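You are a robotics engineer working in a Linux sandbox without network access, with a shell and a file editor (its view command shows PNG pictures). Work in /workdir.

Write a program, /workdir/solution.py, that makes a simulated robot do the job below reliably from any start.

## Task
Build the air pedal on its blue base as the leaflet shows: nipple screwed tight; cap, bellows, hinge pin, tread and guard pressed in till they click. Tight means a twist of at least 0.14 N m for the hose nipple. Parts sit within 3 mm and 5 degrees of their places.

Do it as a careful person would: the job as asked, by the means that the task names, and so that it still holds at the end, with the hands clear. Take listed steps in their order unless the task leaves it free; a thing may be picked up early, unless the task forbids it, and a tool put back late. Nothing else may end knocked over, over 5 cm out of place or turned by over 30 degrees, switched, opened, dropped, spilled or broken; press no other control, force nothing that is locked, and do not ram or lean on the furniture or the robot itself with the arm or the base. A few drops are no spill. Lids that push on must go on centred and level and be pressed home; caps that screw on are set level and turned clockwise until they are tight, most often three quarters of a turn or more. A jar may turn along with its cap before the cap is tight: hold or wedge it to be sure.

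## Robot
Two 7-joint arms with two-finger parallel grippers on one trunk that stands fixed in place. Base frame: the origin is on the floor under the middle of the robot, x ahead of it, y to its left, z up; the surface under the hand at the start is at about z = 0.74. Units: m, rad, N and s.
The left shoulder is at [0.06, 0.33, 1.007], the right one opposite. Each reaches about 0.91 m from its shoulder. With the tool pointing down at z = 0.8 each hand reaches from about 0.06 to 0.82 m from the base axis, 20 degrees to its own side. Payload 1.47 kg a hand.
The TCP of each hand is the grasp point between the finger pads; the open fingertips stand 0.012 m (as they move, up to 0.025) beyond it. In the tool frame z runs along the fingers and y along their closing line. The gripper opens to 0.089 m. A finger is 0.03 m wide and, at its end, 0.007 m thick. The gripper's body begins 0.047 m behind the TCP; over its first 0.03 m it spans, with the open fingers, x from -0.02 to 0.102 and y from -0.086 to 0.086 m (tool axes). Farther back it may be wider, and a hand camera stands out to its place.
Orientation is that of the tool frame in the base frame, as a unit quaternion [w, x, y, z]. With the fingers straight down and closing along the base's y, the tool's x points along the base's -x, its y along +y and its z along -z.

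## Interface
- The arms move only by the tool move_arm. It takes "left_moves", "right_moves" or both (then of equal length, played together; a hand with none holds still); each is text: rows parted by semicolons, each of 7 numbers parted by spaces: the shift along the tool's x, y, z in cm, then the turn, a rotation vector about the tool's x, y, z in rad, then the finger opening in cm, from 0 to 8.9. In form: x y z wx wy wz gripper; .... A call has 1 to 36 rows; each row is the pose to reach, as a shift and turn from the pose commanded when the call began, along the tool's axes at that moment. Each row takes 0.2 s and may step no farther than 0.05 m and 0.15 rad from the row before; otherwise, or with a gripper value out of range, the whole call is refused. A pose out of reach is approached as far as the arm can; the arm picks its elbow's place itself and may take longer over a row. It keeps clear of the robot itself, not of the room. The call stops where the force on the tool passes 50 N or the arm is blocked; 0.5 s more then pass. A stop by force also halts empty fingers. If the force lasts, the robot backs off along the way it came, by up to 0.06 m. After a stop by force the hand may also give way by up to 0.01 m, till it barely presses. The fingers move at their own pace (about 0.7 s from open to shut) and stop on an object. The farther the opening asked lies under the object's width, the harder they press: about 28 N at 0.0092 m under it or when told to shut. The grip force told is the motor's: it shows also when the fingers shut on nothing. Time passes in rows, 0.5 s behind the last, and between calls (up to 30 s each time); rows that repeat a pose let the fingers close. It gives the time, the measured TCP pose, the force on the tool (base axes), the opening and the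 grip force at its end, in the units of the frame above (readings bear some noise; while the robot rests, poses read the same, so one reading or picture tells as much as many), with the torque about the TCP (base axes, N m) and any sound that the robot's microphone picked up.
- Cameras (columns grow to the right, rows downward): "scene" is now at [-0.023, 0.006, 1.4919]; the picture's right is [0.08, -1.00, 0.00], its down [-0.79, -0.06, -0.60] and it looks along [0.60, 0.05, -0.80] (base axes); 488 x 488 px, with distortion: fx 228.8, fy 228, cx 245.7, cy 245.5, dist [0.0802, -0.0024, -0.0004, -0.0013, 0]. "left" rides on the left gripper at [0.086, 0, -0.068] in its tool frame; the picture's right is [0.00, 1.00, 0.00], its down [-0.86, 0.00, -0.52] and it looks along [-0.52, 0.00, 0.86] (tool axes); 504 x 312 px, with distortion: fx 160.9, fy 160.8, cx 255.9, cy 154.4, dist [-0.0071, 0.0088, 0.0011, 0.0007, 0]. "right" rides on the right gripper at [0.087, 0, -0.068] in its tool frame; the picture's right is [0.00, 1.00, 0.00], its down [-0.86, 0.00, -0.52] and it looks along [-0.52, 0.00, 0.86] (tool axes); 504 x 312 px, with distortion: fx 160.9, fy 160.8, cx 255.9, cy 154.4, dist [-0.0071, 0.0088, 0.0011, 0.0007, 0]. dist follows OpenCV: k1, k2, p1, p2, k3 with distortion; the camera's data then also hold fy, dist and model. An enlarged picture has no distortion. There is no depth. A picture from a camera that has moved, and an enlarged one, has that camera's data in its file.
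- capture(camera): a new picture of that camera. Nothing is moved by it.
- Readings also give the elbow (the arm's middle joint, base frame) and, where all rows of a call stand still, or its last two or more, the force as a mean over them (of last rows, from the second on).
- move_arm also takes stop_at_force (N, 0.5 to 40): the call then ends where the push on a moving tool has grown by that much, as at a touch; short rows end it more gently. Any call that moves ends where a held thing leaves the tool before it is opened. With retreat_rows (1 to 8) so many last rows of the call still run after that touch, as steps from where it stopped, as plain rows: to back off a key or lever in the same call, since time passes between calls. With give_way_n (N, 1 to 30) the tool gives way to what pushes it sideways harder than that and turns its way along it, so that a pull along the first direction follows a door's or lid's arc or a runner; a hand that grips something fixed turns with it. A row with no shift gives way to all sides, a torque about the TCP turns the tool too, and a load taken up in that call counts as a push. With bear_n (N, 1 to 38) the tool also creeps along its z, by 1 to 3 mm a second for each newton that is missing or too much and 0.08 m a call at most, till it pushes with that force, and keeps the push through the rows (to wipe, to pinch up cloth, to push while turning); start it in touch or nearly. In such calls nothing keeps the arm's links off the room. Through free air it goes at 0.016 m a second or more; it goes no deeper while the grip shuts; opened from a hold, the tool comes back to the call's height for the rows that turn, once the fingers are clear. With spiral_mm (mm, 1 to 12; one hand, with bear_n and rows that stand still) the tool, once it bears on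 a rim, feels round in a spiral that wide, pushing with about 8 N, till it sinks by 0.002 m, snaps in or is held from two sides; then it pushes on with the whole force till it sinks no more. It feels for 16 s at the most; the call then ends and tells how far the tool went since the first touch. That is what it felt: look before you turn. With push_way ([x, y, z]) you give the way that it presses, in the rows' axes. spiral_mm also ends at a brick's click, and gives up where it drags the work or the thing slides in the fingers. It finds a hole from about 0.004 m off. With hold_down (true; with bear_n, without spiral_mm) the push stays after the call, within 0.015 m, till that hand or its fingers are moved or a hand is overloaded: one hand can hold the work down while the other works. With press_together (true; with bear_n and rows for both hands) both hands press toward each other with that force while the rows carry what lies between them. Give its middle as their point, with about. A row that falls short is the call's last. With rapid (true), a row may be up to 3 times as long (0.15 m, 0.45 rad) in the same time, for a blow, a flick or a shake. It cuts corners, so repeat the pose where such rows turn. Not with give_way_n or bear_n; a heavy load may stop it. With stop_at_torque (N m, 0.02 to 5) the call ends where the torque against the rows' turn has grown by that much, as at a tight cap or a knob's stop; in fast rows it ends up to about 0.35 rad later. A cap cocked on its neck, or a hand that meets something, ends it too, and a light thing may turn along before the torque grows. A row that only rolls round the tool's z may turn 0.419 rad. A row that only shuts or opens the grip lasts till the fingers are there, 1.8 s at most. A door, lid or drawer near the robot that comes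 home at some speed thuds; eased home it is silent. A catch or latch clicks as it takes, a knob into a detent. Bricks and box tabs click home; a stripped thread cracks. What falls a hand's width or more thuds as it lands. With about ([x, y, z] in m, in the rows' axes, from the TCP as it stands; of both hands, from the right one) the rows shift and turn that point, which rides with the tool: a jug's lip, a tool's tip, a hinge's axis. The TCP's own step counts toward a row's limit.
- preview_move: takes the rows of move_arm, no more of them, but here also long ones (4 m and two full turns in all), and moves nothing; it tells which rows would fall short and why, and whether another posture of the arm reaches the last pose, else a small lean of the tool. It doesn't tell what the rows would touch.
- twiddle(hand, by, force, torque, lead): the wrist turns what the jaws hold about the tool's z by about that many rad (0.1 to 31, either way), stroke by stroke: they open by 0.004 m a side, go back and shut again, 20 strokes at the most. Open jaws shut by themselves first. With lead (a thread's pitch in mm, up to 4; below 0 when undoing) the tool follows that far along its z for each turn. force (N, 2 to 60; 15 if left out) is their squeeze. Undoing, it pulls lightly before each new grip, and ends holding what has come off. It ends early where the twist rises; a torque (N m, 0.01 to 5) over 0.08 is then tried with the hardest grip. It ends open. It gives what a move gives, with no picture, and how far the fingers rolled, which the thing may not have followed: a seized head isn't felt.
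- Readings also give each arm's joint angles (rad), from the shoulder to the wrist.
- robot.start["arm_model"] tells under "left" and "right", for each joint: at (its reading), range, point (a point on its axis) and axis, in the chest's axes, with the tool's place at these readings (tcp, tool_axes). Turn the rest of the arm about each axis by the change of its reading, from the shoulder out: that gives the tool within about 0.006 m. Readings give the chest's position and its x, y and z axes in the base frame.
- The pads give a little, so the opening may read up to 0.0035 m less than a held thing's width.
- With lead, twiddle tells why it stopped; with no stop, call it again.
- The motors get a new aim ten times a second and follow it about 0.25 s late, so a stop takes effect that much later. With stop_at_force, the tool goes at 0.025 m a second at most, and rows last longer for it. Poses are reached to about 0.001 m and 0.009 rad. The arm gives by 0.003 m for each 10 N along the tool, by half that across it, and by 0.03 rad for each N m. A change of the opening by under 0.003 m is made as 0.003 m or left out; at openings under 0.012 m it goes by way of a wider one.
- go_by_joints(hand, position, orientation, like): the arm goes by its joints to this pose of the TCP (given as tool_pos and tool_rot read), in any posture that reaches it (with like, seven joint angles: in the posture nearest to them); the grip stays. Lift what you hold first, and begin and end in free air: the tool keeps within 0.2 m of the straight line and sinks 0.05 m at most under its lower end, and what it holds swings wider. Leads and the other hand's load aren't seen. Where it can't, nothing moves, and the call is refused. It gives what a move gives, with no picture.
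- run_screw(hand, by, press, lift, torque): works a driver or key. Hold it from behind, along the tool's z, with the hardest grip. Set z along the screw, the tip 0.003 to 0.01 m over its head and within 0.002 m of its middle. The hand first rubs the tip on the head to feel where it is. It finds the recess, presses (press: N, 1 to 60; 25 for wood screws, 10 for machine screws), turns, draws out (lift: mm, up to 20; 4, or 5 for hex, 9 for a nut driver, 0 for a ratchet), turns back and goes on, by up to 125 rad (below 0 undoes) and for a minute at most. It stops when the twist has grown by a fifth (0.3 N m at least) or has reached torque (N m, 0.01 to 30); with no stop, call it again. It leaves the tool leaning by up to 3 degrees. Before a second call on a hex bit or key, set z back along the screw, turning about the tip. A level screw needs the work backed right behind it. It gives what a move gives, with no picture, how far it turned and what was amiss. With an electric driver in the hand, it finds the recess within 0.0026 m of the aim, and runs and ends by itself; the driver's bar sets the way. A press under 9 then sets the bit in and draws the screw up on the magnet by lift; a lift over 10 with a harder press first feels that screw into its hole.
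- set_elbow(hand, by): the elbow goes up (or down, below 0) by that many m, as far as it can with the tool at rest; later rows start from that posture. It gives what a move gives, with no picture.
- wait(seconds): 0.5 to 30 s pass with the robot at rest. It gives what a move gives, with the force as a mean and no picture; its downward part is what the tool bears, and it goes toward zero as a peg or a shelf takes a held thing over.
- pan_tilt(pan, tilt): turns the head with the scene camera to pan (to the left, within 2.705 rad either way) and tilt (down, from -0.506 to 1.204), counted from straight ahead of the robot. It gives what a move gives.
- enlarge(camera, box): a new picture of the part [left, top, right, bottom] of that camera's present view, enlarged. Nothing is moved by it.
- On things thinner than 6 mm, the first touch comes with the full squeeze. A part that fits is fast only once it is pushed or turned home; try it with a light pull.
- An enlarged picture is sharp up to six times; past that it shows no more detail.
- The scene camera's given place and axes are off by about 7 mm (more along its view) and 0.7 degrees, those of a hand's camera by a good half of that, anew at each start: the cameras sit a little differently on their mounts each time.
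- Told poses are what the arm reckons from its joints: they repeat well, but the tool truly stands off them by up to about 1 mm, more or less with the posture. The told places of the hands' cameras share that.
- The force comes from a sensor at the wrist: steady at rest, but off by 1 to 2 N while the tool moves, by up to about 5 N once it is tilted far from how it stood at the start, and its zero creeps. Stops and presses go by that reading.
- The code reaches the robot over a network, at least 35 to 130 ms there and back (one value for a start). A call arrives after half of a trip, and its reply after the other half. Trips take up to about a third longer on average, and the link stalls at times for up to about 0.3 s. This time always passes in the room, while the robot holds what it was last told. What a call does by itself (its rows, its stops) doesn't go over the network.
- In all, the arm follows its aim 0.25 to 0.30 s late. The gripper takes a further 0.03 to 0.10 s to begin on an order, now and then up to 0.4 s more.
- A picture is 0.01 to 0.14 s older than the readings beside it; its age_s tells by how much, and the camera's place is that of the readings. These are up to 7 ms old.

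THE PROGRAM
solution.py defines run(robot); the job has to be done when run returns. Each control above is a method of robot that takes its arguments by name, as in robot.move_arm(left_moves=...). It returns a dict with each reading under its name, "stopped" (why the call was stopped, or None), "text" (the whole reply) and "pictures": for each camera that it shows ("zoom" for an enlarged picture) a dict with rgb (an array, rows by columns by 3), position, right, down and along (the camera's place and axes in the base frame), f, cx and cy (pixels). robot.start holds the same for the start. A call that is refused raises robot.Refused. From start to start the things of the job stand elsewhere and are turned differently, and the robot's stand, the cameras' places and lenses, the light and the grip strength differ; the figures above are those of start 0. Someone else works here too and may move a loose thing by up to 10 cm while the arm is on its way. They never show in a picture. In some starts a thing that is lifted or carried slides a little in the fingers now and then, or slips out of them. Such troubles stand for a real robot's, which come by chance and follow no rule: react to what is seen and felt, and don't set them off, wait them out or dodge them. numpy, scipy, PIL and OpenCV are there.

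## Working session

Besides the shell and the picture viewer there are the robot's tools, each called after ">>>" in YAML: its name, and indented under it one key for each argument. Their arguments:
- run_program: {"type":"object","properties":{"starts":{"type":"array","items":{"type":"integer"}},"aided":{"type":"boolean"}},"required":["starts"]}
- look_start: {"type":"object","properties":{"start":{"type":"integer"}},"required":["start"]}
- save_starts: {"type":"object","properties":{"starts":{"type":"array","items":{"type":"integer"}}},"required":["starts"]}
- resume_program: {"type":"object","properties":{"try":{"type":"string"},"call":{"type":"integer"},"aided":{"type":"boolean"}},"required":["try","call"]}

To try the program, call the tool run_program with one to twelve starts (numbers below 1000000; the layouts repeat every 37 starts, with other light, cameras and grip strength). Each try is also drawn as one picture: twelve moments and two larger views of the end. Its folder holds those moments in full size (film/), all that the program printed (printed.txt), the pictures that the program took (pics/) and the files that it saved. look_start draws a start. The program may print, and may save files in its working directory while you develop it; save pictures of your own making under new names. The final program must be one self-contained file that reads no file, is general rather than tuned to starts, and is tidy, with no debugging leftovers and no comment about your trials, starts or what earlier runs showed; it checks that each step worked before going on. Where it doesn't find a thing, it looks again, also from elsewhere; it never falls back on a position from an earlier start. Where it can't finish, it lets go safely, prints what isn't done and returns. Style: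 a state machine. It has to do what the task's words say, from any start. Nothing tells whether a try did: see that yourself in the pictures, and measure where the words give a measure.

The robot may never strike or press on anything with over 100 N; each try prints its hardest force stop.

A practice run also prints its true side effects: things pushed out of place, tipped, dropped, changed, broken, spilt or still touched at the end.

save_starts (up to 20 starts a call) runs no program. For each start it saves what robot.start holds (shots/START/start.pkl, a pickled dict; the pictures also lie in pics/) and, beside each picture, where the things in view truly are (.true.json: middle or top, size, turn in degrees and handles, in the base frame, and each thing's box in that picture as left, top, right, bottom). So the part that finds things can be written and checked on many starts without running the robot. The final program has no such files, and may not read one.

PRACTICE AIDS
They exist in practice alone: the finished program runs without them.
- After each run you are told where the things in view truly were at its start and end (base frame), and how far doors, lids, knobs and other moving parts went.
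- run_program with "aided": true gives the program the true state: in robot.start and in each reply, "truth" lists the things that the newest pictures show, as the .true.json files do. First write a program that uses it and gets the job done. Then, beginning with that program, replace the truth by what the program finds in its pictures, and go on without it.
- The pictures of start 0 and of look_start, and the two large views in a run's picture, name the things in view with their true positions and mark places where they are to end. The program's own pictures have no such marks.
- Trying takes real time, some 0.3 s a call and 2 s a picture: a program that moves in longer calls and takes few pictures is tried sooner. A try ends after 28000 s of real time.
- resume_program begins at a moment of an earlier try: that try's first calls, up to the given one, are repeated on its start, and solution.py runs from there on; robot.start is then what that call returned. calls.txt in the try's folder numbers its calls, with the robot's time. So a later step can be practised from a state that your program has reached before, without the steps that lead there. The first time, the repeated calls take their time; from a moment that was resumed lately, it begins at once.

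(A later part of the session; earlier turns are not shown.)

```bash
cd /workdir && cat src/d_plan.py
```

```text
# ----------------------------------------------------------------------------
# The bench, and how to move over it
# ----------------------------------------------------------------------------

TABLE = 0.74
DOWNWARD = np.diag([-1.0, 1.0, -1.0])
PLAY = 0.018
HOVER = 0.065
LIFT = 0.05
RUN_UP = 0.006
ROUND = ('nipple', 'cap', 'bellows', 'spring', 'pin')


def on_side(height):
    """A thing lying with its x up and its z along the bench's x."""
    return frame((0, 0, height * MM), rot_z(np.pi) @ rot_y(-np.pi / 2))


def on_head(height):
    return frame((0, 0, height * MM), rot_x(np.pi))


# The ways in which each thing can rest on a level top.
RESTS = {
    'base': [frame()], 'board': [frame()], 'rest': [frame()], 'leaflet': [frame()], 'tread': [frame()],
    'nipple': [on_side(12.2)], 'cap': [on_side(7.4), frame()],
    'bellows': [frame()], 'spring': [frame(), on_side(8.3)],
    'treadle': [frame((0, 0, 13 * MM))], 'pin': [on_side(8)], 'guard': [on_side(25), frame()],
}

# A way to pinch a part, in its frame. The hand comes along toward, or slopes from that about the closing
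# axis (degrees); its lowest corner sinks so far past the point (mm).
Pinch = collections.namedtuple('Pinch', 'point closing toward width slopes sink')
X, Y, Z = np.eye(3)
LEANS = (0, 14, -14, 28, -28, 42, -42)
PINCHES = {
    'nipple': [Pinch((0, 0, z), Y, -X, 24.4, (0, 25, 45, -25, -34, -46, -52), 10) for z in (9, 12, 18)]
              + [Pinch((0, 0, 7), Y, -Z, 24.4, (0, 12, 24), 5.5), Pinch((0, 0, 8.5), Z, -X, 35, LEANS, 6)],
    'cap': [Pinch((0, 0, z), Y, -X, 14.8, (0, 25, 45, -25, -36, -44, -52, -60), 5.5) for z in (11, 14, 16)]
           + [Pinch((0, 0, 13), Y, -Z, 14.8, (0, 14, 28), 8), Pinch((0, 0, 7), Y, Z, 14.8, (0, -33, -46), 8),
              Pinch((0, 0, 9.5), Z, -X, 19, LEANS, 5)],
    'bellows': [Pinch((0, 0, 15), Y, -Z, 44, (0, 14, 28, 42), 9), Pinch((0, 0, 17), Y, -X, 44, (0, -34, -50), 10)],
    'spring': [Pinch((0, 0, 22), Y, -Z, 16.6, (0, 14, 28, 42), 9),
               Pinch((0, 0, 23), Y, -X, 16.6, (0, -25, -33, -46, -52), 6)],
    'pin': [Pinch((0, 0, z), Y, -X, 16, (0, -12), 5.8) for z in (19, 22)]
           + [Pinch((0, 0, 8), Y, -X, 16, (0, 25, -25, 42, -42), 5.5)],
    'treadle': [Pinch((x, 0, 7), Y, -Z, 58, LEANS, 9) for x in (55, 42, 70)],
    'tread': [Pinch((x, 0, 8), Y, -Z, 48, LEANS + (52, -52), 5) for x in (0, 15, 28)],
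    'guard': [Pinch((14, s * 48, 55), Y, -X, 3, (0, 25, 45, -20, -32, -46), 12) for s in SIDES]
             + [Pinch((14, 0, 93.5), Z, -X, 3, LEANS, 12), Pinch((0, 0, 88), X, -Z, 50, LEANS[:5], 10)],
}
KNURL, KNURL_OPEN = Pinch((0, 0, 8), Y, -Z, 24.4, (), 5), 0.036

# How far under a part's width the fingers are told to shut, and how far the soft parts give.
SQUEEZE = collections.defaultdict(lambda: 0.012, bellows=0.011, spring=0.007)
SOFT = {'bellows': 0.011, 'tread': 0.007}

# The steps of the leaflet. A part goes to its seat (in the base's frame) along way. It is free till it is
# within clear of the seat, goes on by itself to within hang, and is then fastened (mm).
Step = collections.namedtuple('Step', 'kind seat way clear hang fasten')
STEPS = [
    Step('nipple', frame((BOSS[0] * MM, 0, 23 * MM)), -Z, 9, 4, 'screw'),
    Step('cap', frame((BOSS[0] * MM, 0, 35 * MM)), -Z, 14, 1.3, 'press'),
    Step('bellows', frame((STUD[0] * MM, 0, 11 * MM)), -Z, 9, 1.3, 'press'),
    Step('spring', frame((POST[0] * MM, POST[1] * MM, 11 * MM)), -Z, 16, 0, None),
    Step('spring', frame((POST[0] * MM, -POST[1] * MM, 11 * MM)), -Z, 16, 0, None),
    Step('treadle', frame((HINGE[0] * MM, 0, HINGE[1] * MM)), -Z, 28, 0, None),
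    Step('pin', frame((HINGE[0] * MM, -38 * MM, HINGE[1] * MM), rot_z(-np.pi / 2)) @ on_side(0), Y, 78.4, 1.3, 'press'),
    Step('tread', frame(((HINGE[0] + np.mean(PEG_HOLES)) * MM, 0, 40.7 * MM)), -Z, 3, 1.3, 'press'),
    Step('guard', frame((SLOT[0] * MM, 0, 11 * MM)), -Z, 14, 1.3, 'press'),
]
SEAT_OF = {step.kind: step.seat for step in STEPS}


def twins(kind):
    """The poses of a part, in its own frame, in which it looks and works the same."""
    count = 16 if kind in ROUND else 2 if kind in ('tread', 'guard') else 1
    turns = [frame(R=rot_z(2 * np.pi * k / count)) for k in range(count)]
    if kind == 'spring':
        turns += [on_head(29.5) @ T for T in turns]
    return np.array(turns)


def like(kind, pose, model):
    """Of the poses in which a part looks the same as at pose, the one that is turned least from the model."""
    alike = pose @ twins(kind)
    pose = alike[np.einsum('nij,ij->n', alike[:, :3, :3], model[:3, :3]).argmax()]
    if kind in ROUND:
        return frame(pose[:3, 3], rot(swing(model[:3, 2], pose[:3, 2])) @ model[:3, :3])
    return pose


def pinch_pose(pinch, slope, side):
    """The tool's pose in the frame of a part that it pinches."""
    y, z = side * pinch.closing, rot(slope * pinch.closing) @ pinch.toward
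    R = np.stack([np.cross(y, z), y, z], 1)
    lean = abs(slope)
    across = (14.5 - pinch.sink * np.sin(lean)) * min(1, lean / rad(25))
    depth = (pinch.sink - (14.5 - across) * np.sin(lean)) / np.cos(lean)
    on_pad = np.array([across * np.sign(R[:, 0] @ pinch.toward), 0, tip_length(pinch.width * MM) / MM - depth])
    return frame((pinch.point - R @ on_pad) * MM, R)


@functools.lru_cache(None)
def holds(kind):
    """All ways to hold a part: poses of the tool in its frame, the widths, and how poor each is."""
    found = []
    for rank, pinch in enumerate(PINCHES[kind]):
        balls = hand_balls(pinch.width * MM + PLAY)
        for slope, side in itertools.product(rad(pinch.slopes), SIDES):
            pose = pinch_pose(pinch, slope, side)
            if (SHAPES[kind].gap(carry(pose, balls[:, :3])) > balls[:, 3] + 0.002).all():
                fault = 0.04 * rank + 0.5 * abs(slope) + 0.5 * (kind in ROUND) * pinch.closing[2]
                found.append((pose, pinch.width * MM, fault))
    return [np.array(column) for column in zip(*found)]


class Thing:
    """fitted: it sits on the base. glimpse: how it showed in the wide picture in which it was found."""

    def __init__(self, kind, pose):
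        self.kind, self.shape, self.pose = kind, SHAPES[kind], pose
        self.fitted = False
        self.glimpse = None

    @property
    def corners(self):
        return carry(self.pose, self.shape.corners)

    @property
    def middle(self):
        return carry(self.pose, self.shape.middle)


def place_balls(poses, balls):
    centres = balls[:, :3] @ poses[:, :3, :3].transpose(0, 2, 1) + poses[:, None, :3, 3]
    return np.concatenate([centres, np.broadcast_to(balls[:, 3:], centres.shape[:2] + (1,))], 2)


def backed(poses, distance):
    """Tool poses drawn back along their fingers."""
    return poses @ frame((0, 0, -distance))


def spread_for(width):
    return min(width + PLAY, WIDEST)


# tool is where the hand takes the part, and hold that pose in the part's frame.
Plan = collections.namedtuple('Plan', 'cost arm width tool hold stopover')


class Bench:
    """What stands where, and how much room that leaves for a hand. shunned: tool poses that did not work."""

    def __init__(self):
        self.things = []
        self.base = None
        self.surroundings = []
        self.sides = (-0.45, 0.45)
        self.shunned = []

    def fence(self, base):
        """Keeps the hands off the other jobs at the two sides of the base."""
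        motor = block((50, 400), (-800, -545), (0, 200))
        cord = prism(np.vstack([arc((190, -425), 85, 0, 180, 9), [(120, -570), (275, -570)]]), 0, 13)
        plug = block((232, 288), (-490, -385), (0, 26))
        side_job = block((20, 120), (430, 900), (0, 220))
        side_parts = block((-300, 120), (440, 900), (0, 35))
        self.surroundings = [(Shape([solid]), frame(base.pose[:3, 3]))
                             for solid in (motor, cord, plug, side_job, side_parts)]
        self.sides = base.pose[1, 3] + np.array([-0.47, 0.385])

    def move_base(self, pose):
        for thing in self.things:
            if thing.fitted:
                thing.pose = pose @ np.linalg.solve(self.base.pose, thing.pose)
        self.base.pose = pose

    def within(self, places):
        x, y = places[..., 0], places[..., 1]
        return (x > 0.29) & (x < 1.0) & (y > self.sides[0]) & (y < self.sides[1])

    def besides(self, *things):
        return [thing for thing in self.things if thing not in things]

    def all(self, *kinds):
        return [thing for thing in self.things if thing.kind in kinds]

    def forget(self, *things):
        self.things = self.besides(*things)

    def obstacles(self, without=()):
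        return self.surroundings + [(t.shape, t.pose) for t in self.things if t not in without]

    def gaps(self, balls, without=(), enough=0.01):
        """For each set of balls, its clearance from the table and from every obstacle."""
        flat = balls.reshape(-1, 4)
        lows, highs = (np.ascontiguousarray(flat.T[:3] + s * (flat[:, 3] + enough)) for s in (-1, 1))
        gaps = [(balls[..., 2] - balls[..., 3]).min(1) - TABLE]
        for shape, pose in self.obstacles(without):
            corners = carry(pose, shape.corners)
            near = np.nonzero(((lows < corners.max(0)[:, None]) & (highs > corners.min(0)[:, None])).all(0))[0]
            gap = np.full(len(flat), enough)
            if len(near):
                radii = flat[near, 3]
                gap[near] = shape.gap(carry(inv(pose), flat[near, :3]), radii + enough) - radii
            gaps.append(gap.reshape(balls.shape[:2]).min(1))
        return np.stack(gaps, 1)

    def crowding(self, poses, opening, without=(), least=0.0012):
        """How tight it is for a hand at each pose: 0 if free, infinite if it would touch."""
        gaps = self.gaps(place_balls(poses, hand_balls(opening)), without)
        cost = np.sum(np.maximum(0, 1 - gaps / np.r_[0.004, [0.010] * (gaps.shape[1] - 1)]) ** 2, 1)
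        return np.where(gaps.min(1) > least, cost, np.inf)

    def effort(self, arm, poses):
        """The strain of an arm at each pose, infinite if it cannot be there."""
        postures, strain = arm.chain.inverse(poses)
        free = self.gaps(arm.chain.link_balls(postures)).min(1) > 0.005
        off_trunk = backed(poses, 0.25)[:, 0, 3] > 0.22
        return np.where(free & off_trunk, strain, np.inf)

    def access(self, arm, thing, poses, widths, rise, least=0.0012):
        """The cost of taking or leaving a thing with the tool at each pose; it comes or goes by rise."""
        cost = np.where(poses[:, 2, 2] < -0.3, 0.0, np.inf)
        if thing.kind in ROUND:
            cost[np.abs(poses[:, 2, 1]) > 0.3] = np.inf
        if abs(unit(rise)[2]) < 0.5:
            # Hand and camera stay behind a part that goes in sideways: the other hand stands ahead of it.
            cost[(poses[:, :3, 0] @ unit(rise) < 0) | (poses[:, :3, 2] @ unit(rise) > 0.1)] = np.inf
        for pose in self.shunned:
            cost += 1.5 * ((np.linalg.norm(poses[:, :3, 3] - pose[:3, 3], axis=1) < 0.012)
                           & (np.einsum('nij,ij->n', poses[:, :3, :3], pose[:3, :3]) > 2.92))
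        lifted = shifted(poses, rise)
        for width in np.unique(widths):
            wide = spread_for(width)
            for where, opening, without in (
                    (poses, width, [thing]), (poses, wide, []), (lifted, width, [thing]),
                    (backed(poses, 0.025), wide, [thing]), (shifted(poses, rise / 2), width, [thing]),
                    (backed(poses, HOVER), wide, [thing])):
                todo = np.nonzero((widths == width) & np.isfinite(cost))[0]
                if len(todo):
                    cost[todo] += 0.4 * self.crowding(where[todo], opening, without, least)
        for where in (poses, lifted, backed(poses, HOVER)):
            todo = np.nonzero(np.isfinite(cost))[0]
            if len(todo):
                cost[todo] += 0.4 * self.effort(arm, where[todo])
        return cost

    def costs(self, arm, thing, places, which, rise=LIFT * UP):
        """For a thing at each of the places and each chosen hold: the least cost, that tool pose, that hold."""
        poses, widths, _ = holds(thing.kind)
        alike = twins(thing.kind)[None]
        grips = np.broadcast_to(alike @ poses[which, None], (len(places), len(which)) + alike.shape[1:])
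        tools = places[:, None, None] @ grips
        widths = np.broadcast_to(widths[which][None, :, None], tools.shape[:3])
        cost = self.access(arm, thing, tools.reshape(-1, 4, 4), widths.ravel(), rise).reshape(tools.shape[:3])
        best = cost.argmin(2)[..., None, None, None]
        return cost.min(2), np.take_along_axis(tools, best, 2)[:, :, 0], np.take_along_axis(grips, best, 2)[:, :, 0]

    def options(self, arms, thing, place, rise=LIFT * UP):
        """For each arm: the cost of every hold of a thing at a place, the tool poses and the holds."""
        faults = holds(thing.kind)[2]
        found = {}
        for arm in arms:
            cost, tools, grips = self.costs(arm, thing, place[None], np.arange(len(faults)), rise)
            found[arm] = cost[0] + faults / 2, tools[0], grips[0]
        return found

    def free_places(self, thing):
        """Poses in which a thing could be put down in the open, handy for the arms."""
        spots = np.array([(x, y, TABLE) for x in np.arange(0.42, 0.66, 0.03) for y in np.arange(-0.42, 0.43, 0.03)])
        obstacles = self.obstacles([thing])
        room = np.min([shape.gap(carry(inv(pose), spots + 0.005 * UP)) for shape, pose in obstacles], axis=0)
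        room -= thing.shape.radius
        chosen = []
        for side in SIDES:
            merit = np.minimum(room, 0.07) - 0.12 * np.linalg.norm(spots[:, :2] - (0.5, side * 0.22), axis=1)
            best = np.where((room > 0.01) & (spots[:, 1] * side > 0), merit, -np.inf)
            chosen += [spots[best.argmax()]] * bool(np.isfinite(best.max()))
        places = []
        for spot, rest in itertools.product(chosen, RESTS[thing.kind]):
            centred = shifted(rest, -carry(rest, thing.shape.middle) * [1, 1, 0])
            count = 1 if thing.kind in ROUND and abs(rest[2, 2]) > 0.5 else 12
            places += [frame(spot, rot_z(2 * np.pi * k / count)) @ centred for k in range(count)]
        return np.array(places).reshape(-1, 4, 4)

    def plan(self, arms, thing, seat, rise, placing):
        """How to take a thing so that one of the placing arms can bring it to its seat; at worst at infinite cost.

        If no good hold serves both ends, the plan leads to a place where it can be taken anew."""
        leave, take = self.options(placing, thing, seat, rise), self.options(arms, thing, thing.pose)
        plans, widths = [], holds(thing.kind)[1]
        for arm in placing:
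            cost, tools, grips = take[arm]
            k = (cost + leave[arm][0]).argmin()
            plans.append(Plan(cost[k] + leave[arm][0][k], arm, widths[k], tools[k], grips[k], None))
        if min(plan.cost for plan in plans) > 1.6:
            places, onward = self.stopovers(thing, leave)
            for arm, (cost, tools, grips) in take.items():
                which = [k for k in np.argsort(cost)[:16] if np.isfinite(cost[k])]
                if which and len(places):
                    total = 0.5 * (self.costs(arm, thing, places, which)[0] + cost[which]) + onward[:, None] + 0.8
                    i, j = np.unravel_index(total.argmin(), total.shape)
                    plans.append(Plan(total[i, j], arm, widths[which[j]], tools[which[j]], grips[which[j]], places[i]))
        return min(plans, key=lambda plan: plan.cost)

    def stopovers(self, thing, leave):
        """Free places from which a thing can go on to its seat, and the cost of that."""
        places = self.free_places(thing)
        onward = np.full(len(places), np.inf)
        for arm, (cost, _, _) in leave.items():
            which = [k for k in np.argsort(cost)[:32:2] if np.isfinite(cost[k])]
            if which and len(places):
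                onward = np.minimum(onward, (self.costs(arm, thing, places, which)[0] + cost[which]).min(1))
        good = onward < min(onward.min(initial=np.inf) + 1.0, 1e3)
        return places[good], onward[good]

    def allows(self, arm, thing, tool, plan):
        """Whether a plan still works with the tool at a slightly different pose."""
        return np.isfinite(self.access(arm, thing, tool[None], np.array([plan.width]), LIFT * UP, 0.0)[0])

    def drop_off(self, arm, places, rise):
        """Of the places for the thing that an arm holds, the one that suits its hold best; None if none does."""
        thing = arm.load
        places = (np.array(places)[:, None] @ twins(thing.kind)).reshape(-1, 4, 4)
        widths = np.full(len(places), max(arm.opening, 0.003))
        cost = self.access(arm, thing, places @ arm.hold, widths, rise, least=-0.0005)
        return places[cost.argmin()] if np.isfinite(cost.min()) else None

    def slides(self, thing):
        """The ways (m) by which a thing can slide along the table without running into another."""
        rim, found = np.insert(carry(thing.pose, thing.shape.rim), 3, 0.0, axis=1), []
        lengths = np.arange(0, 0.101, 0.0125)
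        for yaw in rad(np.arange(0, 360, 30)):
            way = rot_z(yaw) @ X
            gaps = self.gaps(rim + lengths[:, None, None] * np.r_[way, 0], [thing])[:, 1:]
            free = (gaps > np.minimum(gaps[0] - 0.001, 0.003)).all(1)
            free &= self.within(thing.middle + lengths[:, None] * way)
            found += [length * way for length in lengths[np.cumprod(free) > 0][2::2]]
        return found

    def pushing(self, arm, thing, slide):
        """The cost and the first pose of the best way for shut fingers to slide a thing."""
        way, balls = unit(slide), hand_balls(0.0)
        outward = unit(np.cross(thing.middle - arm.chain.points[0], UP))
        low, high = thing.corners[:, 2].min(), thing.corners[:, 2].max()
        poses = []
        for lean, yaw, height in itertools.product((0, 15, 30, 42), range(0, 360, 45), (0.003, 0.012)):
            R = rot(rad(lean) * outward) @ rot_z(heading(way) + rad(yaw)) @ DOWNWARD
            centres = balls[:, :3] @ R.T
            bottom = (centres[:, 2] - balls[:, 3]).min()
            reaching = centres[:, 2] - balls[:, 3] - bottom < high - low - height
            if height < 0.55 * (high - low):
                front = centres[reaching] @ way + balls[reaching, 3]
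                nose = centres[reaching][front > front.max() - 0.002].mean(0)
                rear = ((thing.middle - thing.corners) @ way).max()
                place = thing.middle - nose - way * (rear + RUN_UP + front.max() - nose @ way)
                poses.append(frame((*place[:2], low + height - bottom), R))
        poses = np.array(poses)
        cost = 2 * (1 + poses[:, 2, 2]) + self.crowding(shifted(poses, 0.03 * UP), 0.0)
        for share in (0, 0.5, 1):
            cost += 0.4 * self.crowding(shifted(poses, share * (slide + RUN_UP * way)), 0.0, [thing])
        for shift in (0 * UP, LIFT * UP, slide):
            cost += 0.4 * self.effort(arm, shifted(poses, shift))
        return cost.min(), poses[cost.argmin()]

    def shove(self, arms, thing):
        """The arm, the first pose and the slide that best bring a thing to where it can be taken; or None."""
        found, start = [], thing.pose
        for slide in self.slides(thing):
            pushes = [(*self.pushing(arm, thing, slide), arm) for arm in arms]
            cost, pose, arm = min(pushes, key=lambda push: push[0])
            if np.isfinite(cost):
                thing.pose = shifted(start, slide)
                take = min(costs.min() for costs, _, _ in self.options(arms, thing, thing.pose).values())
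                far = min(np.linalg.norm(thing.middle - other.chain.points[0]) for other in arms)
                thing.pose = start
                found.append((min(take, 3) + 0.3 * cost + 12 * far + 8 * np.linalg.norm(slide), arm, pose, slide))
        return min(found, key=lambda shove: shove[0])[1:] if found else None

    def tips_at(self, arms, thing, point, way, opening):
        """The arm and the pose that best bring the fingertips to a point on a thing, to push it along way."""
        if abs(way[2]) > 0.5:
            yaws, leans = rad(np.arange(0, 360, 20)), rad([0, 15, -15, 30, -30, 42, -42])
            turns = [rot_z(yaw) @ rot_y(lean) @ DOWNWARD for yaw in yaws for lean in leans]
        else:
            turns = [rot(lean * np.cross(way, UP)) @ rot_z(heading(way)) @ DOWNWARD
                     for lean in rad([20, 12, 30])]
        edges = [(14.5 * MM * np.sign(np.round(R[:, 0] @ way, 3)), 0, tip_length(opening)) for R in turns]
        poses = np.array([frame(point - R @ edge, R) for R, edge in zip(turns, edges)])
        cost = 3 * (1 + poses[:, 2, 2]) + self.crowding(poses, opening, [thing])
        cost += self.crowding(shifted(poses, 0.03 * UP - 0.012 * way), opening)
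        found = []
        for rank, arm in enumerate(arms):
            total = cost + 0.3 * rank + 0.5 * sum(self.effort(arm, shifted(poses, dz * UP)) for dz in (-0.005, 0.042))
            found.append((total.min(), rank, arm, poses[total.argmin()]))
        if not np.isfinite(min(found)[0]):
            raise Setback('no fingertip can get to the ' + thing.kind)
        return min(found)[2:]

    def stroke(self, arms, thing, seat):
        """The arm, the first pose and the angle of the clockwise stroke that best turns a part on its seat."""
        yaws, found = rad(np.arange(180, -180, -10)), []
        for (rank, arm), slope in itertools.product(enumerate(arms), (0, 12, -12, 24, -24, 36, -36, 46, -46)):
            hold = pinch_pose(KNURL, rad(slope), 1)
            poses = np.array([seat @ frame(R=rot_z(yaw)) @ hold for yaw in yaws])
            postures = arm.chain.inverse(poses)[0]
            cost = self.effort(arm, poses) + self.effort(arm, backed(poses, 0.05))
            cost += self.crowding(poses, KNURL_OPEN, [thing, self.base])
            cost[~np.isfinite(self.crowding(poses, KNURL_OPEN, [thing]))] = np.inf
            cost[np.abs(postures - np.roll(postures, 1, 0)).max(1) > 0.6] = np.inf
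            for first, count in itertools.product(range(36), range(6, 17)):
                run = np.arange(first, first + count) % 36
                found.append((cost[run].mean() / 2 + cost[run].max() / 4 + 16 / count + abs(slope) / 60 + 0.2 * rank,
                              len(found), arm, poses[first], rad(10) * (count - 1)))
        if not np.isfinite(min(found)[0]):
            raise Setback('no hand can turn the ' + thing.kind)
        return min(found)[2:]

    def outlook(self, arm, target, yaws, distance=0.22):
        """A pose from which a hand's camera sees a point past the fingers, turned by one of the yaws."""
        outward = unit(np.cross(target - arm.chain.points[0], UP))
        sight = np.array([0.087 - 0.25 * distance, 0, 0.97 * distance - 0.068])
        turns = [(lean, rot(rad(lean) * outward) @ rot_z(yaw) @ DOWNWARD) for lean in (0, 15, 30) for yaw in yaws]
        poses = np.array([frame(target - R @ sight, R) for _, R in turns])
        cost = self.effort(arm, poses) + self.crowding(poses, WIDEST) + [lean / 100 for lean, _ in turns]
        if not np.isfinite(cost.min()):
            raise Setback('the %s hand cannot look there' % arm.side)
        return poses[cost.argmin()]

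    def bulk(self, arm, poses):
        """Balls that cover a hand and its load at each pose."""
        balls = hand_balls(arm.opening)
        if arm.load:
            balls = np.vstack([balls, np.insert(carry(inv(arm.hold), arm.load.shape.rim), 3, 0.001, axis=1)])
        return place_balls(poses, balls)

    def stand_off(self, arm):
        """Takes a hand that is close to something into free air, the way that has most room."""
        for _ in range(3):
            if self.gaps(self.bulk(arm, arm.pose[None]), [arm.load], 0.03).min() > 0.012:
                return
            homeward = unit((arm.chain.points[0] - arm.pose[:3, 3]) * [1, 1, 0])
            merits, ways = [], [UP, -arm.pose[:3, 2], unit(UP + homeward)]
            for way in ways:
                poses = np.array([shifted(arm.pose, way * distance) for distance in (0.008, 0.016, 0.028, 0.04)])
                reachable = np.isfinite(arm.chain.inverse(poses[-1:], arm.joints)[1][0])
                merits.append(np.minimum(self.gaps(self.bulk(arm, poses), [arm.load], 0.03).min(1), 0.012).sum() + reachable)
            arm.line(shifted(arm.aim, 0.04 * ways[np.argmax(merits)]), pace=0.01)

    def route(self, arm, start, end, splits=3):
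        """Postures through which an arm gets from start to end with room to spare."""
        path = np.linspace(start, end, 25)
        poses = arm.chain.forward(path)[0]
        balls = np.concatenate([self.bulk(arm, poses), arm.chain.link_balls(path)], 1)
        gaps = self.gaps(balls, [arm.load], 0.03).min(1)
        places = poses[:, :3, 3]
        tight = gaps.min() < min(0.02, 0.8 * gaps[0], 0.8 * gaps[-1])
        sags = places[:, 2].min() < min(places[0, 2], places[-1, 2]) - 0.035
        strays = np.linalg.norm(places - np.linspace(places[0], places[-1], 25), axis=1).max() > 0.17
        if not (tight or sags or strays or np.abs(end - start).max() > 2.8):
            return [end]
        k = int(np.clip(gaps.argmin(), 3, 21)) if tight else 12
        middle = np.linspace(places[0], places[-1], 25)[k]
        for rise in (0.02, 0.06, 0.11, 0.18) if splits else ():
            place = (places[k] + middle) / 2
            place[2] = max(places[k, 2], middle[2]) + rise
            via, strain = arm.chain.inverse(frame(place, poses[k, :3, :3])[None], path[k])
            if np.isfinite(strain[0]):
                legs = [self.route(arm, a, b, splits - 1) for a, b in ((start, via[0]), (via[0], end))]
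                if all(legs):
                    return legs[0] + legs[1]
        return []

    def travel(self, arm, goal):
        """Takes a hand through free air to a pose."""
        self.stand_off(arm)
        postures, strain = arm.chain.inverse(goal[None])
        stages = self.route(arm, arm.joints, postures[0]) if np.isfinite(strain[0]) else []
        if not stages:
            raise Setback('the %s arm has no free way' % arm.side)
        for k, posture in enumerate(stages, 1):
            if not arm.swing_to(goal if k == len(stages) else arm.chain.forward(posture[None])[0][0], posture):
                raise Setback('the %s arm was stopped: %s' % (arm.side, arm.stopped))

    def park(self, arm):
        side = 1 if arm.side == 'left' else -1
        goal = frame((0.33, side * 0.47, 0.98), rot_z(side * np.pi / 2) @ DOWNWARD)
        if apart(arm.pose, goal)[0] > 0.02:
            self.travel(arm, goal)
```

```bash
cd /workdir && cat src/c_arm.py src/e_camera.py src/b_shapes.py; cat /tmp/t.py; cat dev/z_debug.py
```

```text
# ----------------------------------------------------------------------------
# The arms
# ----------------------------------------------------------------------------

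class Setback(Exception):
    """A step did not work; it may be tried again."""


class Chain:
    """The kinematics of one arm, for many postures at once."""

    EASY = np.array([0.0, 0.3, 0.0, 1.7, 0.0, 1.2, 0.0])

    def __init__(self, model, chest):
        self.rest = np.array(model['at'])
        self.low, self.high = np.array(model['range']).T
        self.points = carry(chest, model['point'])
        self.axes = unit(np.array(model['axis']) @ chest[:3, :3].T)
        u, _, vt = np.linalg.svd(np.array(model['tool_axes']).T)
        self.tool = chest @ frame(model['tcp'], u @ vt)

    def forward(self, q):
        """Tool poses, and a point on each joint's axis and that axis."""
        T = np.tile(np.eye(4), (len(q), 1, 1))
        points, axes = [], []
        for point, axis, turn in zip(self.points, self.axes, (q - self.rest).T):
            points.append(T[:, :3, :3] @ point + T[:, :3, 3])
            axes.append(T[:, :3, :3] @ axis)
            step = np.tile(np.eye(4), (len(q), 1, 1))
            step[:, :3, :3] = rot(turn[:, None] * axis)
            step[:, :3, 3] = point - step[:, :3, :3] @ point
            T = T @ step
        return T @ self.tool, np.stack(points, 1), np.stack(axes, 1)

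    def inverse(self, poses, seed=None):
        """Postures for the poses, and how strained each is (infinite where there is none)."""
        if seed is None:
            out = poses[:, :3, 3] - 0.2 * poses[:, :3, 2] - self.points[0]
            easy = np.tile(self.EASY, (len(poses), 1))
            easy[:, 0] = -np.arctan2(out[:, 1], out[:, 0])
            q = easy.copy()
            T = self.forward(q)[0]
            q[:, 6] = -rotvec(T[:, :3, :3].transpose(0, 2, 1) @ poses[:, :3, :3])[:, 2]
        else:
            easy = np.broadcast_to(seed, (len(poses), 7))
            q = easy.copy()
        for k in range(26):
            T, points, axes = self.forward(q)
            miss = np.hstack([poses[:, :3, 3] - T[:, :3, 3],
                              0.3 * rotvec(poses[:, :3, :3] @ T[:, :3, :3].transpose(0, 2, 1))])
            J = np.concatenate([np.cross(axes, T[:, None, :3, 3] - points), 0.3 * axes], 2)
            pull = (easy - q) * [0.2, 0, 0.4, 0, 0.1, 0, 0] * (k < 16)
            want = miss - np.einsum('nji,nj->ni', J, pull)
            damping = (3e-3 if k < 8 else 1e-4) * np.eye(6)
            step = pull + (J @ np.linalg.solve(J.transpose(0, 2, 1) @ J + damping, want[..., None]))[..., 0]
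            q += step / np.maximum(1, np.abs(step).max(1, keepdims=True) / 0.5)
        if seed is None:
            q = wrap(q)
        room = np.minimum(q - self.low, self.high - q).min(1)
        strain = (0.1 * np.sum((q[:, [2, 4]] / 1.5) ** 2, 1) + np.maximum(0, 0.6 - room)
                  + 2 * np.maximum(0, 1.0 - q[:, 3]) + np.maximum(0, q[:, 3] - 2.6))
        usable = (np.linalg.norm(miss, axis=1) < 3e-4) & (room > 0.1) & (q[:, 3] > 0.62)
        return q, np.where(usable, strain, np.inf)

    def link_balls(self, q):
        """Balls that cover the forearm."""
        points = self.forward(q)[1]
        share = np.linspace(0, 1, 5)[None, :, None]
        centres = points[:, None, 5] * (1 - share) + points[:, None, 3] * share
        return np.concatenate([centres, np.full(centres.shape[:2] + (1,), 0.07)], 2)


def between(a, b, share):
    w = rotvec(a[:3, :3].T @ b[:3, :3])
    return frame(a[:3, 3] + share * (b[:3, 3] - a[:3, 3]), a[:3, :3] @ rot(share * w))


def apart(a, b):
    """The distance and the angle between two poses."""
    return np.linalg.norm(a[:3, 3] - b[:3, 3]), np.linalg.norm(rotvec(a[:3, :3].T @ b[:3, :3]))


class Arm:
    """One arm. aim is the pose that it was last told, pose the one that it reads.

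    load is the thing in its fingers and hold the tool's pose in that thing's frame."""

    def __init__(self, robot, side):
        self.robot, self.side = robot, side
        start = robot.start
        chest = frame(start['chest position'], np.array(start['chest axes']).T)
        self.chain = Chain(start['arm_model'][side], chest)
        self.note(start)
        self.aim, self.asked = self.pose, WIDEST
        self.load = self.hold = self.first_hold = self.span = None
        self.clicks = 0

    def note(self, reply):
        w, x, y, z = reply[self.side + '_tool_rot']
        self.pose = frame(reply[self.side + '_tool_pos'], Rotation.from_quat([x, y, z, w]).as_matrix())
        self.joints = np.array(reply[self.side + '_joint angles'])
        self.opening, self.squeeze = reply[self.side + '_opening'], reply[self.side + '_grasp_force']
        self.force = np.array(reply[self.side + '_contact_force'])
        self.torque = np.array(reply[self.side + '_ft_torque'])
        self.stopped, self.text = reply['stopped'], reply['text']

    def order(self, control, **arguments):
        try:
            self.note(control(**arguments))
        except self.robot.Refused as refusal:
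            raise Setback('the %s arm refused: %s' % (self.side, refusal))
        self.clicks += 'snap' in self.text or 'click' in self.text
        if self.load:
            self.load.pose = self.pose @ inv(self.hold)

    def play(self, poses, openings=None, **options):
        """Plays the poses as rows. Returns False if it was stopped on the way."""
        openings = np.broadcast_to(self.asked if openings is None else openings, len(poses))
        for first in range(0, len(poses), 36):
            rows = []
            for pose, opening in zip(poses[first:first + 36], openings[first:]):
                step = inv(self.aim) @ pose
                rows.append(' '.join('%.4f' % v for v in (*step[:3, 3] * 100, *rotvec(step[:3, :3]), opening * 100)))
            self.order(self.robot.move_arm, **{self.side + '_moves': ';'.join(rows)}, **options)
            self.asked = opening
            distance, turn = apart(pose, self.pose)
            adrift = distance > 0.012 + 0.001 * np.linalg.norm(self.force) or turn > 0.15
            self.aim = self.pose if self.stopped or adrift else pose
            if self.stopped:
                return False
        return True

    def rows_to(self, goal, pace=0.04, start=None):
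        start = self.aim if start is None else start
        distance, turn = apart(start, goal)
        n = max(1, int(np.ceil(max(distance / pace, turn / 0.14))))
        return [between(start, goal, k / n) for k in range(1, n + 1)]

    def line(self, goal, opening=None, pace=0.04, dwell=0, **options):
        return self.play(self.rows_to(goal, pace) + [goal] * dwell, opening, **options)

    def steer(self, goal, **options):
        """A line that allows for how far the arm stands off its aim."""
        return self.line(goal @ inv(self.pose) @ self.aim, **options)

    def grip(self, opening):
        self.play([self.aim], opening)

    def holding(self):
        return self.squeeze > 1.2 and self.opening > 0.0015

    def take_up(self, thing, hold, span):
        self.load, self.hold, self.first_hold, self.span = thing, hold, hold, span

    def push(self, way, depth, limit, step=0.002, backstop=None):
        """Feels forward, giving way to the sides, till a click, the depth or the force limit. Returns the force.

        The backstop is another arm that leans back against the push so as to stay where it is."""
        zero, start, clicks = self.force, self.pose[:3, 3], self.clicks
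        post = backstop.pose[:3, 3] if backstop else None
        force, aside = 0.0, np.zeros(3)
        for _ in range(70):
            left = depth - (self.pose[:3, 3] - start) @ way
            if left < 0.0003 or force >= limit or self.clicks > clicks:
                break
            if not self.play([shifted(self.aim, way * min(step, left + 0.001) + 0.00015 * aside)]):
                break
            force = (zero - self.force) @ way
            aside = self.force - zero + force * way
            if backstop and force > 5:
                heard = backstop.clicks
                backstop.play([shifted(backstop.aim, np.clip(post - backstop.pose[:3, 3], -0.003, 0.003) * 0.7)])
                self.clicks += backstop.clicks - heard
        return force

    def ease(self):
        """Takes the force off the tool without moving it away."""
        self.line(frame(self.pose[:3, 3], self.aim[:3, :3]), pace=0.01)

    def twist(self, centre):
        """The torque that the tool feels about an upright line through a point."""
        return self.torque[2] + np.cross(self.pose[:3, 3] - centre, self.force)[2]

    def swing_to(self, goal, posture):
        """Goes by the joints to a pose; where the robot declines that, in rows along the same way."""
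        x, y, z, w = Rotation.from_matrix(goal[:3, :3]).as_quat()
        try:
            self.order(self.robot.go_by_joints, hand=self.side, position=goal[:3, 3].tolist(),
                       orientation=[w, x, y, z], like=posture.tolist())
        except Setback:
            rows = [self.aim]
            for pose in [*self.chain.forward(np.linspace(self.joints, posture, 9))[0][1:-1], goal]:
                rows += self.rows_to(pose, start=rows[-1])
            return self.play(rows[1:] + [goal]) and apart(self.pose, goal)[0] < 0.005
        self.aim = self.pose if self.stopped else goal
        return not self.stopped


# ----------------------------------------------------------------------------
# The cameras
# ----------------------------------------------------------------------------

class Camera:
    """The scene camera, or the one that rides on an arm. mount is its error, once that is known."""

    def __init__(self, robot, name, data, arm=None):
        self.robot, self.name, self.arm = robot, name, arm
        self.mount = np.zeros(6)
        self.whole = View(data)
        self.seat = inv(arm.pose) @ self.whole.told if arm else None

    def look(self, points, margin=0.012):
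        """An enlarged picture that shows the points and a margin (m) round them."""
        whole = self.whole
        if self.arm:
            whole.told = self.arm.pose @ self.seat
        whole.remount(self.mount)
        size = np.array([whole.width, whole.height])
        pixels = whole.project(points)
        pad = margin * whole.f / max(np.median(whole.depth(points)), 0.05)
        low, high = np.clip(pixels.min(0) - pad, 0, size), np.clip(pixels.max(0) + pad, 0, size)
        half = size / 2 * np.clip(((high - low) / size).max(), 1 / 6, 1)
        centre = np.clip((low + high) / 2, half, size - half)
        box = np.round(np.r_[centre - half, centre + half]).astype(int).tolist()
        view = View(self.robot.enlarge(camera=self.name, box=box)['pictures']['zoom'], self.mount)
        view.hand = (view.told @ inv(self.seat), self.arm.opening) if self.arm else None
        return view


# ----------------------------------------------------------------------------
# What the things look like (mm, each in its own frame)
# ----------------------------------------------------------------------------

SIDES = (1, -1)
BOSS, STUD, POST, SLOT, HINGE = (79, 0), (-29, 0), (14, 13), (26, 48), (-74, 32)
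PEG_HOLES = (29.3, 85.3)


def mirrored(half):
    return np.vstack([half, np.asarray(half) * [1, -1]])


def oblong(x, y, z):
    return [(x[0], y[0], z), (x[1], y[0], z), (x[1], y[1], z), (x[0], y[1], z)]


def base_shape():
    """Origin under the middle of the plate, x toward the boss."""
    def plate(inset, z):
        half = np.vstack([arc((-87, 48), 12 - inset, 90, 180), arc((49, 48), 12 - inset, 50, 90, 4),
                          arc((79.5, 0), 19.5 - inset, 4, 48)])
        return np.insert(mirrored(half), 2, z, axis=1)

    solids = [Solid(np.vstack([plate(0, 2), plate(0, 10), plate(1, 11)]), 1),
              lathe([(6, 11), (6, 18.5), (4.5, 20)], STUD, drawn=1), lathe([(11.9, 11), (11.9, 23)], BOSS),
              lathe([(8, -38), (8, -36)], HINGE, axis=1)]
    marks = [Mark(ring(4.55, 23, BOSS), UP), Mark(ring(5.3, -38, HINGE, axis=1), (0, -1, 0))]
    for s in SIDES:
        solids += [lathe([(5, 11), (5, 25), (3, 27)], (POST[0], s * POST[1]), drawn=1),
                   block((-4, 56), (s * 41.5, s * 54.5), (11, 25)),
                   prism([(-87, 11), (-61, 11), (-63, 38), (-69, 42), (-79, 42), (-85, 38)], s * 30, s * 36, axis=1),
                   prism([(s * 30, 42), (s * 36, 42), (s * 36, 47)], -79, -69, axis=0)]
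        solids += [prism([(-74, 11), (-74, 13.5), (x, 27.3), (x, 11)], s * 21, s * 29.8, axis=1) for x in (-88, -60)]
        marks.append(Mark(oblong((-1.5, 53.5), (s * 44, s * 52), 25), UP))
    return Shape(solids, marks)


def treadle_shape():
    """Origin in the middle of the hinge axis, x toward the toe."""
    solids = [block((0, 114.4), (-28.9, 28.9), (8.5, 11.7), drawn=1),
              block((111.9, 114.4), (-28.4, 28.4), (-13, 8.5), drawn=1)]
    marks = [Mark(ring(4.2, 11.7, (x, 0)), UP) for x in PEG_HOLES]
    for s in SIDES:
        solids += [lathe([(13.1, s * 25.3), (13.1, s * 28.7)], axis=1),
                   block((12, 112), (s * 25.5, s * 28.7), (1, 8.5), drawn=1)]
        marks.append(Mark(ring(5, s * 28.7, axis=1), (0, s, 0)))
    return Shape(solids, marks)


def guard_shape():
    """Origin between the feet, z toward the roof, y from leg to leg."""
    solids = [block((-25, 25), (-40, 40), (92, 95))]
    for s in SIDES:
        solids += [block((-25, 25), (s * 46.5, s * 49.5), (0, 85.5)),
                   prism([(s * 49.5, 85.5), (s * 40, 95), (s * 38.7, 92), (s * 46.5, 84.2)], -25, 25, axis=0)]
    return Shape(solids)


# The round parts have z along their axis, and up once they are fitted.
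SHAPES = {
    'base': base_shape(),
    'nipple': Shape([lathe([(3, -9), (4, -8), (4, 0)], drawn=1),
                     lathe([(11, 0), (12.2, 1.3), (12.2, 10.7), (11, 12)], drawn=1),
                     lathe([(3.8, 12), (3.8, 22.5), (2.7, 26)], drawn=1)]),
    'cap': Shape([lathe([(7.4, 0), (7.4, 16.8), (4.5, 18.8)], drawn=1)]),
    'bellows': Shape([lathe([(19, 0), (22, 4), (22, 22), (17, 29)], drawn=1)], [Mark(ring(17, 29), UP)]),
    'spring': Shape([lathe([(8.3, 0), (8.3, 29.5)], drawn=1)], [Mark(ring(5.7, 0), -UP), Mark(ring(5.7, 29.5), UP)]),
    'treadle': treadle_shape(),
    'pin': Shape([lathe([(8.7, 0), (8.7, 15.3)], n=8), lathe([(2.2, -78.4), (3.6, -75.6), (3.6, 0)], drawn=1)]),
    'tread': Shape([block((-43.7, 43.7), (-23.8, 23.8), (2.8, 9.8), drawn=1)]
                   + [lathe([(3, 0), (4, 2.8)], (s * 28, 0), n=8, drawn=0) for s in SIDES]),
    'guard': guard_shape(),
    'board': Shape([block((-75, 75), (-55, 55), (0, 9)), lathe([(4, 9), (4, 21)], (-47, 32)),
                    lathe([(4, 9), (4, 21)], (-2, 32)), lathe([(9, 9), (9, 21)], (48, 30))]),
    'rest': Shape([block((-50, 50), (-34, 34), (0, 8))]
                  + [block((-39, 39), (s * 9, s * 17), (8, 16)) for s in SIDES]),
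    'leaflet': Shape([prism([(0, 0), (3, 0), (137, 265), (134, 265)], -210, 210, axis=1, drawn=1),
                      prism([(6, 0), (193, 0), (130, 250)], -208, 208, axis=1, drawn=0)]),
}

WIDEST = 0.089


def tip_length(opening):
    """How far the fingertips stand beyond the TCP; they swing on links 55 mm long."""
    return np.sqrt(0.055 ** 2 - (opening / 2 - 0.009) ** 2) - 0.030


def finger_joints(opening):
    """Where a finger's tip, its knuckle and the far end of its outer link are (y, z in the tool frame, mm)."""
    tip, share = np.array([opening / 2, tip_length(opening)]) / MM, opening / WIDEST
    return tip, tip + (10, -45), np.array([45 + 34 * share, -38 - 28 * share])


@functools.lru_cache(16)
def hand_shape(opening):
    """The hand as its own camera sees it."""
    tip, knuckle, elbow = finger_joints(opening)
    finger = tip + [(-0.3, 0.7), (9, 0.7), (16, -17), (18, -45), (-0.3, -45)]
    links = np.array([knuckle + (-8, 8), knuckle + (8, 8), elbow + (4, -2), (elbow[0], -80), (4, -80), (4, -55)])
    return Shape([prism(outline * [s, 1], -half, half, axis=0) for outline, half in ((finger, 16), (links, 9))
                  for s in SIDES] + [block((-22, 22), (-50, 50), (-150, -47))])


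def hand_balls(opening):
    """Balls (x, y, z, radius, in the tool frame) that cover the hand."""
    (half, tip), knuckle, elbow = finger_joints(opening)
    finger = list(itertools.product((-14.5, -7, 0, 7, 14.5), (half + 1, half + 5),
                                    tip - np.array([1, 6, 12, 19, 26, 32, 38]), [1]))
    finger += itertools.product((-5, 5), [half + 9.5], tip - np.array([10, 18, 26, 34]), [3])
    finger += itertools.product((-9, 0, 9), [half + 10], tip - np.array([43, 50]), [7])
    finger += [(0, *(knuckle + t * (elbow - knuckle)), 11) for t in (0.33, 0.67, 1)]
    balls = finger + [(x, -y, z, r) for x, y, z, r in finger]
    for z in (-56, -70, -88, -110, -135):
        depth = np.interp(z, (-155, -47), (30, 13))
        balls += itertools.product((-depth, depth), (-44, -29, -15, 0, 15, 29, 44), [z], [12])
    balls += itertools.product((83, 103), (-7, 7), (-70, -91), [12])
    balls += [(70, 0, -97, 13), (52, 0, -109, 13), (0, 0, -165, 48), (0, 0, -205, 50), (0, 0, -247, 55)]
    return np.array(balls, float) * MM
import sys; sys.argv=sys.argv[:1]
exec(open('/workdir/dev/rt.py').read())
for r in ('35_12','35_2','35_1','35_36'):
    d=rundir(r); st=pickle.load(open(sorted(glob.glob(d+'/v/state*take*'))[0],'rb'))
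    b=Bench(); b.things=[Thing(k,p) for k,p,f in st['things'] if k in('base','leaflet','board')]; b.base=b.all('base')[0]; b.fence(b.base)
    vs=[getview(d,n) for n in range(9,22)]; wide=min(vs[2:],key=lambda v:v.f)
    H=hunt(wide,'rest',b,b.things); print(r,wide.n,[(round(h.score,2),(h.pose[:2,3]*1000).round().tolist()) for h in H])
    for h in H[:2]:
        v=max([v for v in vs if v.inside(v.project(carry(h.pose,SHAPES['rest'].corners))).all()] or [wide],key=lambda v:v.f)
        f=seek(v,'rest',h.pose,0.024,b.things,False); print('   ',v.n,round(f.score,2),f.pose[:3,3]*1000); show(v,[('rest',f.pose,[])])
tile(ims,4)


# ---- development only ----
import pickle as _pickle, time as _time, os as _os
np.set_printoptions(precision=4, suppress=True, linewidth=200)
_log = open('log.txt', 'w'); _n = [0]; _T0 = _time.time(); _truth = []; _calls = [0]
def L(*a):
    _log.write(' '.join(str(x) for x in a) + '\n'); _log.flush()
def _mm(v): return '[' + ' '.join('%.1f' % x for x in np.asarray(v) * 1000) + ']'
def _f(v, n=1): return '[' + ' '.join('%.*f' % (n, x) for x in v) + ']'
def _desc(T): return 'tilt %d yaw %d cam%s' % (np.degrees(angle(T[:3, 2], -UP)), np.degrees(heading(-T[:3, 0])), '^' if T[2, 0] > 0.01 else 'v')
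def _diff(kind, a, b):
    m = SHAPES[kind].middle
    if kind in SEAT_OF: a = like(kind, a, b)
    return _mm(carry(a, m) - carry(b, m)) + _f(np.degrees(rotvec(a[:3, :3] @ b[:3, :3].T)))
def _extra(text): return ' | '.join(l for l in text.split('\n') if l and not l.startswith(('t:', 'left_', 'right_', 'chest', 'head', 'left joints', 'right joints')))[:200]
_order = Arm.order
def order(self, control, **k):
    _calls[0] += 1
    try: _order(self, control, **k)
    except Setback as e: L('      refused', e); raise
    rows = k.get(self.side + '_moves')
    L('      %s %s %s p%s F%s M%s o%.1f/%.0f %s %s' % (self.text[:10].split('\n')[0], self.side[0], 'J' if 'like' in k else 'r%d' % (rows.count(';') + 1), _mm(self.pose[:3, 3]), _f(self.force), _f(self.torque, 2), self.opening * 1000, self.squeeze, 'STOP' if self.stopped else '', _extra(self.text)))
Arm.order = order
_push = Arm.push
def push(self, way, depth, limit, *a, **k):
    p = self.pose[:3, 3]; f = _push(self, way, depth, limit, *a, **k); d = self.pose[:3, 3] - p
    L('   push depth %.1f limit %d -> went %.1f side %s force %.1f clicks %d' % (depth * 1000, limit, d @ way * 1000, _mm(d - way * (d @ way)), f, self.clicks)); return f
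Arm.push = push
_views = []
_look = Camera.look
def look(self, *a, **k):
    v = _look(self, *a, **k); v.n = len(_views); v.cam = self.name; v.drawn = []; _views.append(v)
    if len(_views) > 6: _flush(_views[-7]); _views[-7] = None
    return v
Camera.look = look
_os.makedirs('v', exist_ok=True)
def _flush(v):
    if v is None: return
    _pickle.dump(dict(jpg=cv2.imencode('.png', v.rgb)[1], told=v.told, pose=v.pose, f=v.f, centre=v.centre, hand=v.hand, cam=v.cam, drawn=v.drawn), open('v/%03d.pkl' % v.n, 'wb'))
def _draw(v, tag, kind, pose, others=()):
    if pose is not None: v.drawn.append((tag, kind, pose.copy(), [(t.kind, t.pose.copy()) for t in others]))
_scores = []
_refine = refine
def refine(views, kind, pose, *a, **k):
    f = _refine(views, kind, pose, *a, **k); _scores.append(f.score)
    import sys as _s
    who = _s._getframe(1).f_code.co_name
    if who in ('take_state', 'sits', 'align'):
        L('   refine v%d %s %s %.2f %s' % (views[-1].n, who, kind, f.score, _diff(kind, f.pose, pose))); _draw(views[-1], who, kind, f.pose, a[1])
    return f
_seek = seek
def seek(view, kind, pose, reach, others, *a):
    f = _seek(view, kind, pose, reach, others, *a)
    L('   seek v%d %s %s %.2f %s' % (view.n, view.cam, kind, f.score, '' if f.pose is None else 'at ' + _mm(carry(f.pose, SHAPES[kind].middle)) + ' moved ' + _diff(kind, f.pose, pose))); _draw(view, 'seek', kind, f.pose, others); return f
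__trim_base = trim_base
def trim_base(view, bench, *a):
    p = bench.base.pose; del _scores[:]
    try: _trim_base(view, bench, *a)
    finally:
        L('   base v%d %s %s at %s %.1f moved %s' % (view.n, view.cam, _f(_scores, 2), _mm(bench.base.pose[:3, 3]), np.degrees(heading(bench.base.pose[:3, 0])), _diff('base', bench.base.pose, p))); _draw(view, 'base', 'base', bench.base.pose, bench.besides(bench.base))
def fix_base(view, bench, *a):
    p = bench.base.pose; del _scores[:]
    try: _fix_base(view, bench, *a)
    finally:
        L('   base v%d %s %s at %s %.1f moved %s' % (view.n, view.cam, _f(_scores, 2), _mm(bench.base.pose[:3, 3]), np.degrees(heading(bench.base.pose[:3, 0])), _diff('base', bench.base.pose, p))); _draw(view, 'base', 'base', bench.base.pose, bench.besides(bench.base))
_trim_base = trim_base
def trim_base(view, bench, *a):
    p = bench.base.pose; del _scores[:]
    try: _trim_base(view, bench, *a)
    finally:
        L('   base v%d %s %s at %s %.1f moved %s' % (view.n, view.cam, _f(_scores, 2), _mm(bench.base.pose[:3, 3]), np.degrees(heading(bench.base.pose[:3, 0])), _diff('base', bench.base.pose, p))); _draw(view, 'base', 'base', bench.base.pose, bench.besides(bench.base))
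_fix_load = fix_load
def fix_load(view, arm, bench):
    p = arm.pose @ inv(arm.hold); del _scores[:]; t = arm.load
    try: _fix_load(view, arm, bench)
    finally:
        L('   load v%d %s %.2f/%.2f in tool %s' % (view.n, t.kind, _scores[0], max(_scores), _diff(t.kind, inv(arm.pose) @ t.pose, inv(arm.pose) @ p))); _draw(view, 'load', t.kind, t.pose, bench.besides(t))
_calibrate = calibrate
def calibrate(views, base, *a):
    m, f = _calibrate(views, base, *a); L('   calibrate %s %.2f mount %s%s base %s' % (views[0].cam, f.score, _mm(m[:3]), _f(np.degrees(m[3:]), 2), _mm(f.pose[:3, 3])))
    for v in views: _draw(v, 'cal', 'base', f.pose)
    return m, f
_choose = Job.choose
def choose(self):
    t, p = _choose(self); L('   plan %s %s cost %.2f w %.0f %s %s' % (t.kind, p.arm.side, p.cost, p.width * 1000, _desc(p.tool), '' if p.stopover is None else 'stopover ' + _mm(p.stopover[:3, 3]))); return t, p
Job.choose = choose
_shove = Bench.shove
def shove(self, *a):
    s = _shove(self, *a); L('   shove', s and '%s %s %s' % (s[0].side, _desc(s[1]), _mm(s[2]))); return s
Bench.shove = shove
_short = Job.short_of_seat
def short(self):
    s = _short(self); L('   short %.1f off %s' % (s, _diff(self.part.kind, self.part.pose, self.seat(s)))); return s
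Job.short_of_seat = short
_twist = Arm.twist
def twist(self, c):
    t = _twist(self, c); L('     twist %.3f' % t); return t
Arm.twist = twist
def _wrap(name):
    f = getattr(Job, name)
    def g(self):
        L('%s step %d %s  [calls %d views %d real %.0fs] %s' % (name[:-6].upper(), self.done, STEPS[self.done].kind if self.done < len(STEPS) else '', _calls[0], len(_views), _time.time() - _T0, self.arm.side[0] + ' ' + _desc(self.arm.pose)))
        _pickle.dump(dict(things=[(t.kind, t.pose, t.fitted) for t in self.bench.things]), open('v/state%03d_%s.pkl' % (len(_views), name), 'wb'))
        try: return f(self)
        except Setback as e: L('!! SETBACK', e); raise
    setattr(Job, name, g)
for _name in [n for n in dir(Job) if n.endswith('_state')]: _wrap(_name)
_KIND = {'pedal base': 'base', 'hose nipple': 'nipple', 'dust cap': 'cap', 'air bellows': 'bellows', 'return spring': 'spring', 'pedal treadle': 'treadle', 'hinge pin': 'pin', 'ribbed tread': 'tread', 'toe guard': 'guard'}
_job = []
def _spy(robot):
    enlarge = robot.enlarge
    def spied(**k):
        r = enlarge(**k); j = _job[0]
        if r.get('truth') and j.done < len(STEPS) and k['camera'] != 'scene':
            for t in r['truth']:
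                if _KIND.get(t['name']) in (STEPS[j.done].kind, 'base'): L('    ~ true', _KIND[t['name']], _mm(t['centre']), 'yaw', t['yaw'], 'tilt', t['tilt'], '' if not j.part or t['name'] == 'pedal base' else 'mine ' + _mm(j.part.middle))
        return r
    robot.enlarge = spied
def run(robot):
    _pickle.dump({k: v for k, v in robot.start.items() if k != 'pictures'}, open('start.pkl', 'wb'))
    _job.append(Job(robot))
    try: _spy(robot)
    except Exception as e: L('no spy', e)
    try: _job[0].run()
    finally:
        for v in _views: _flush(v)
```

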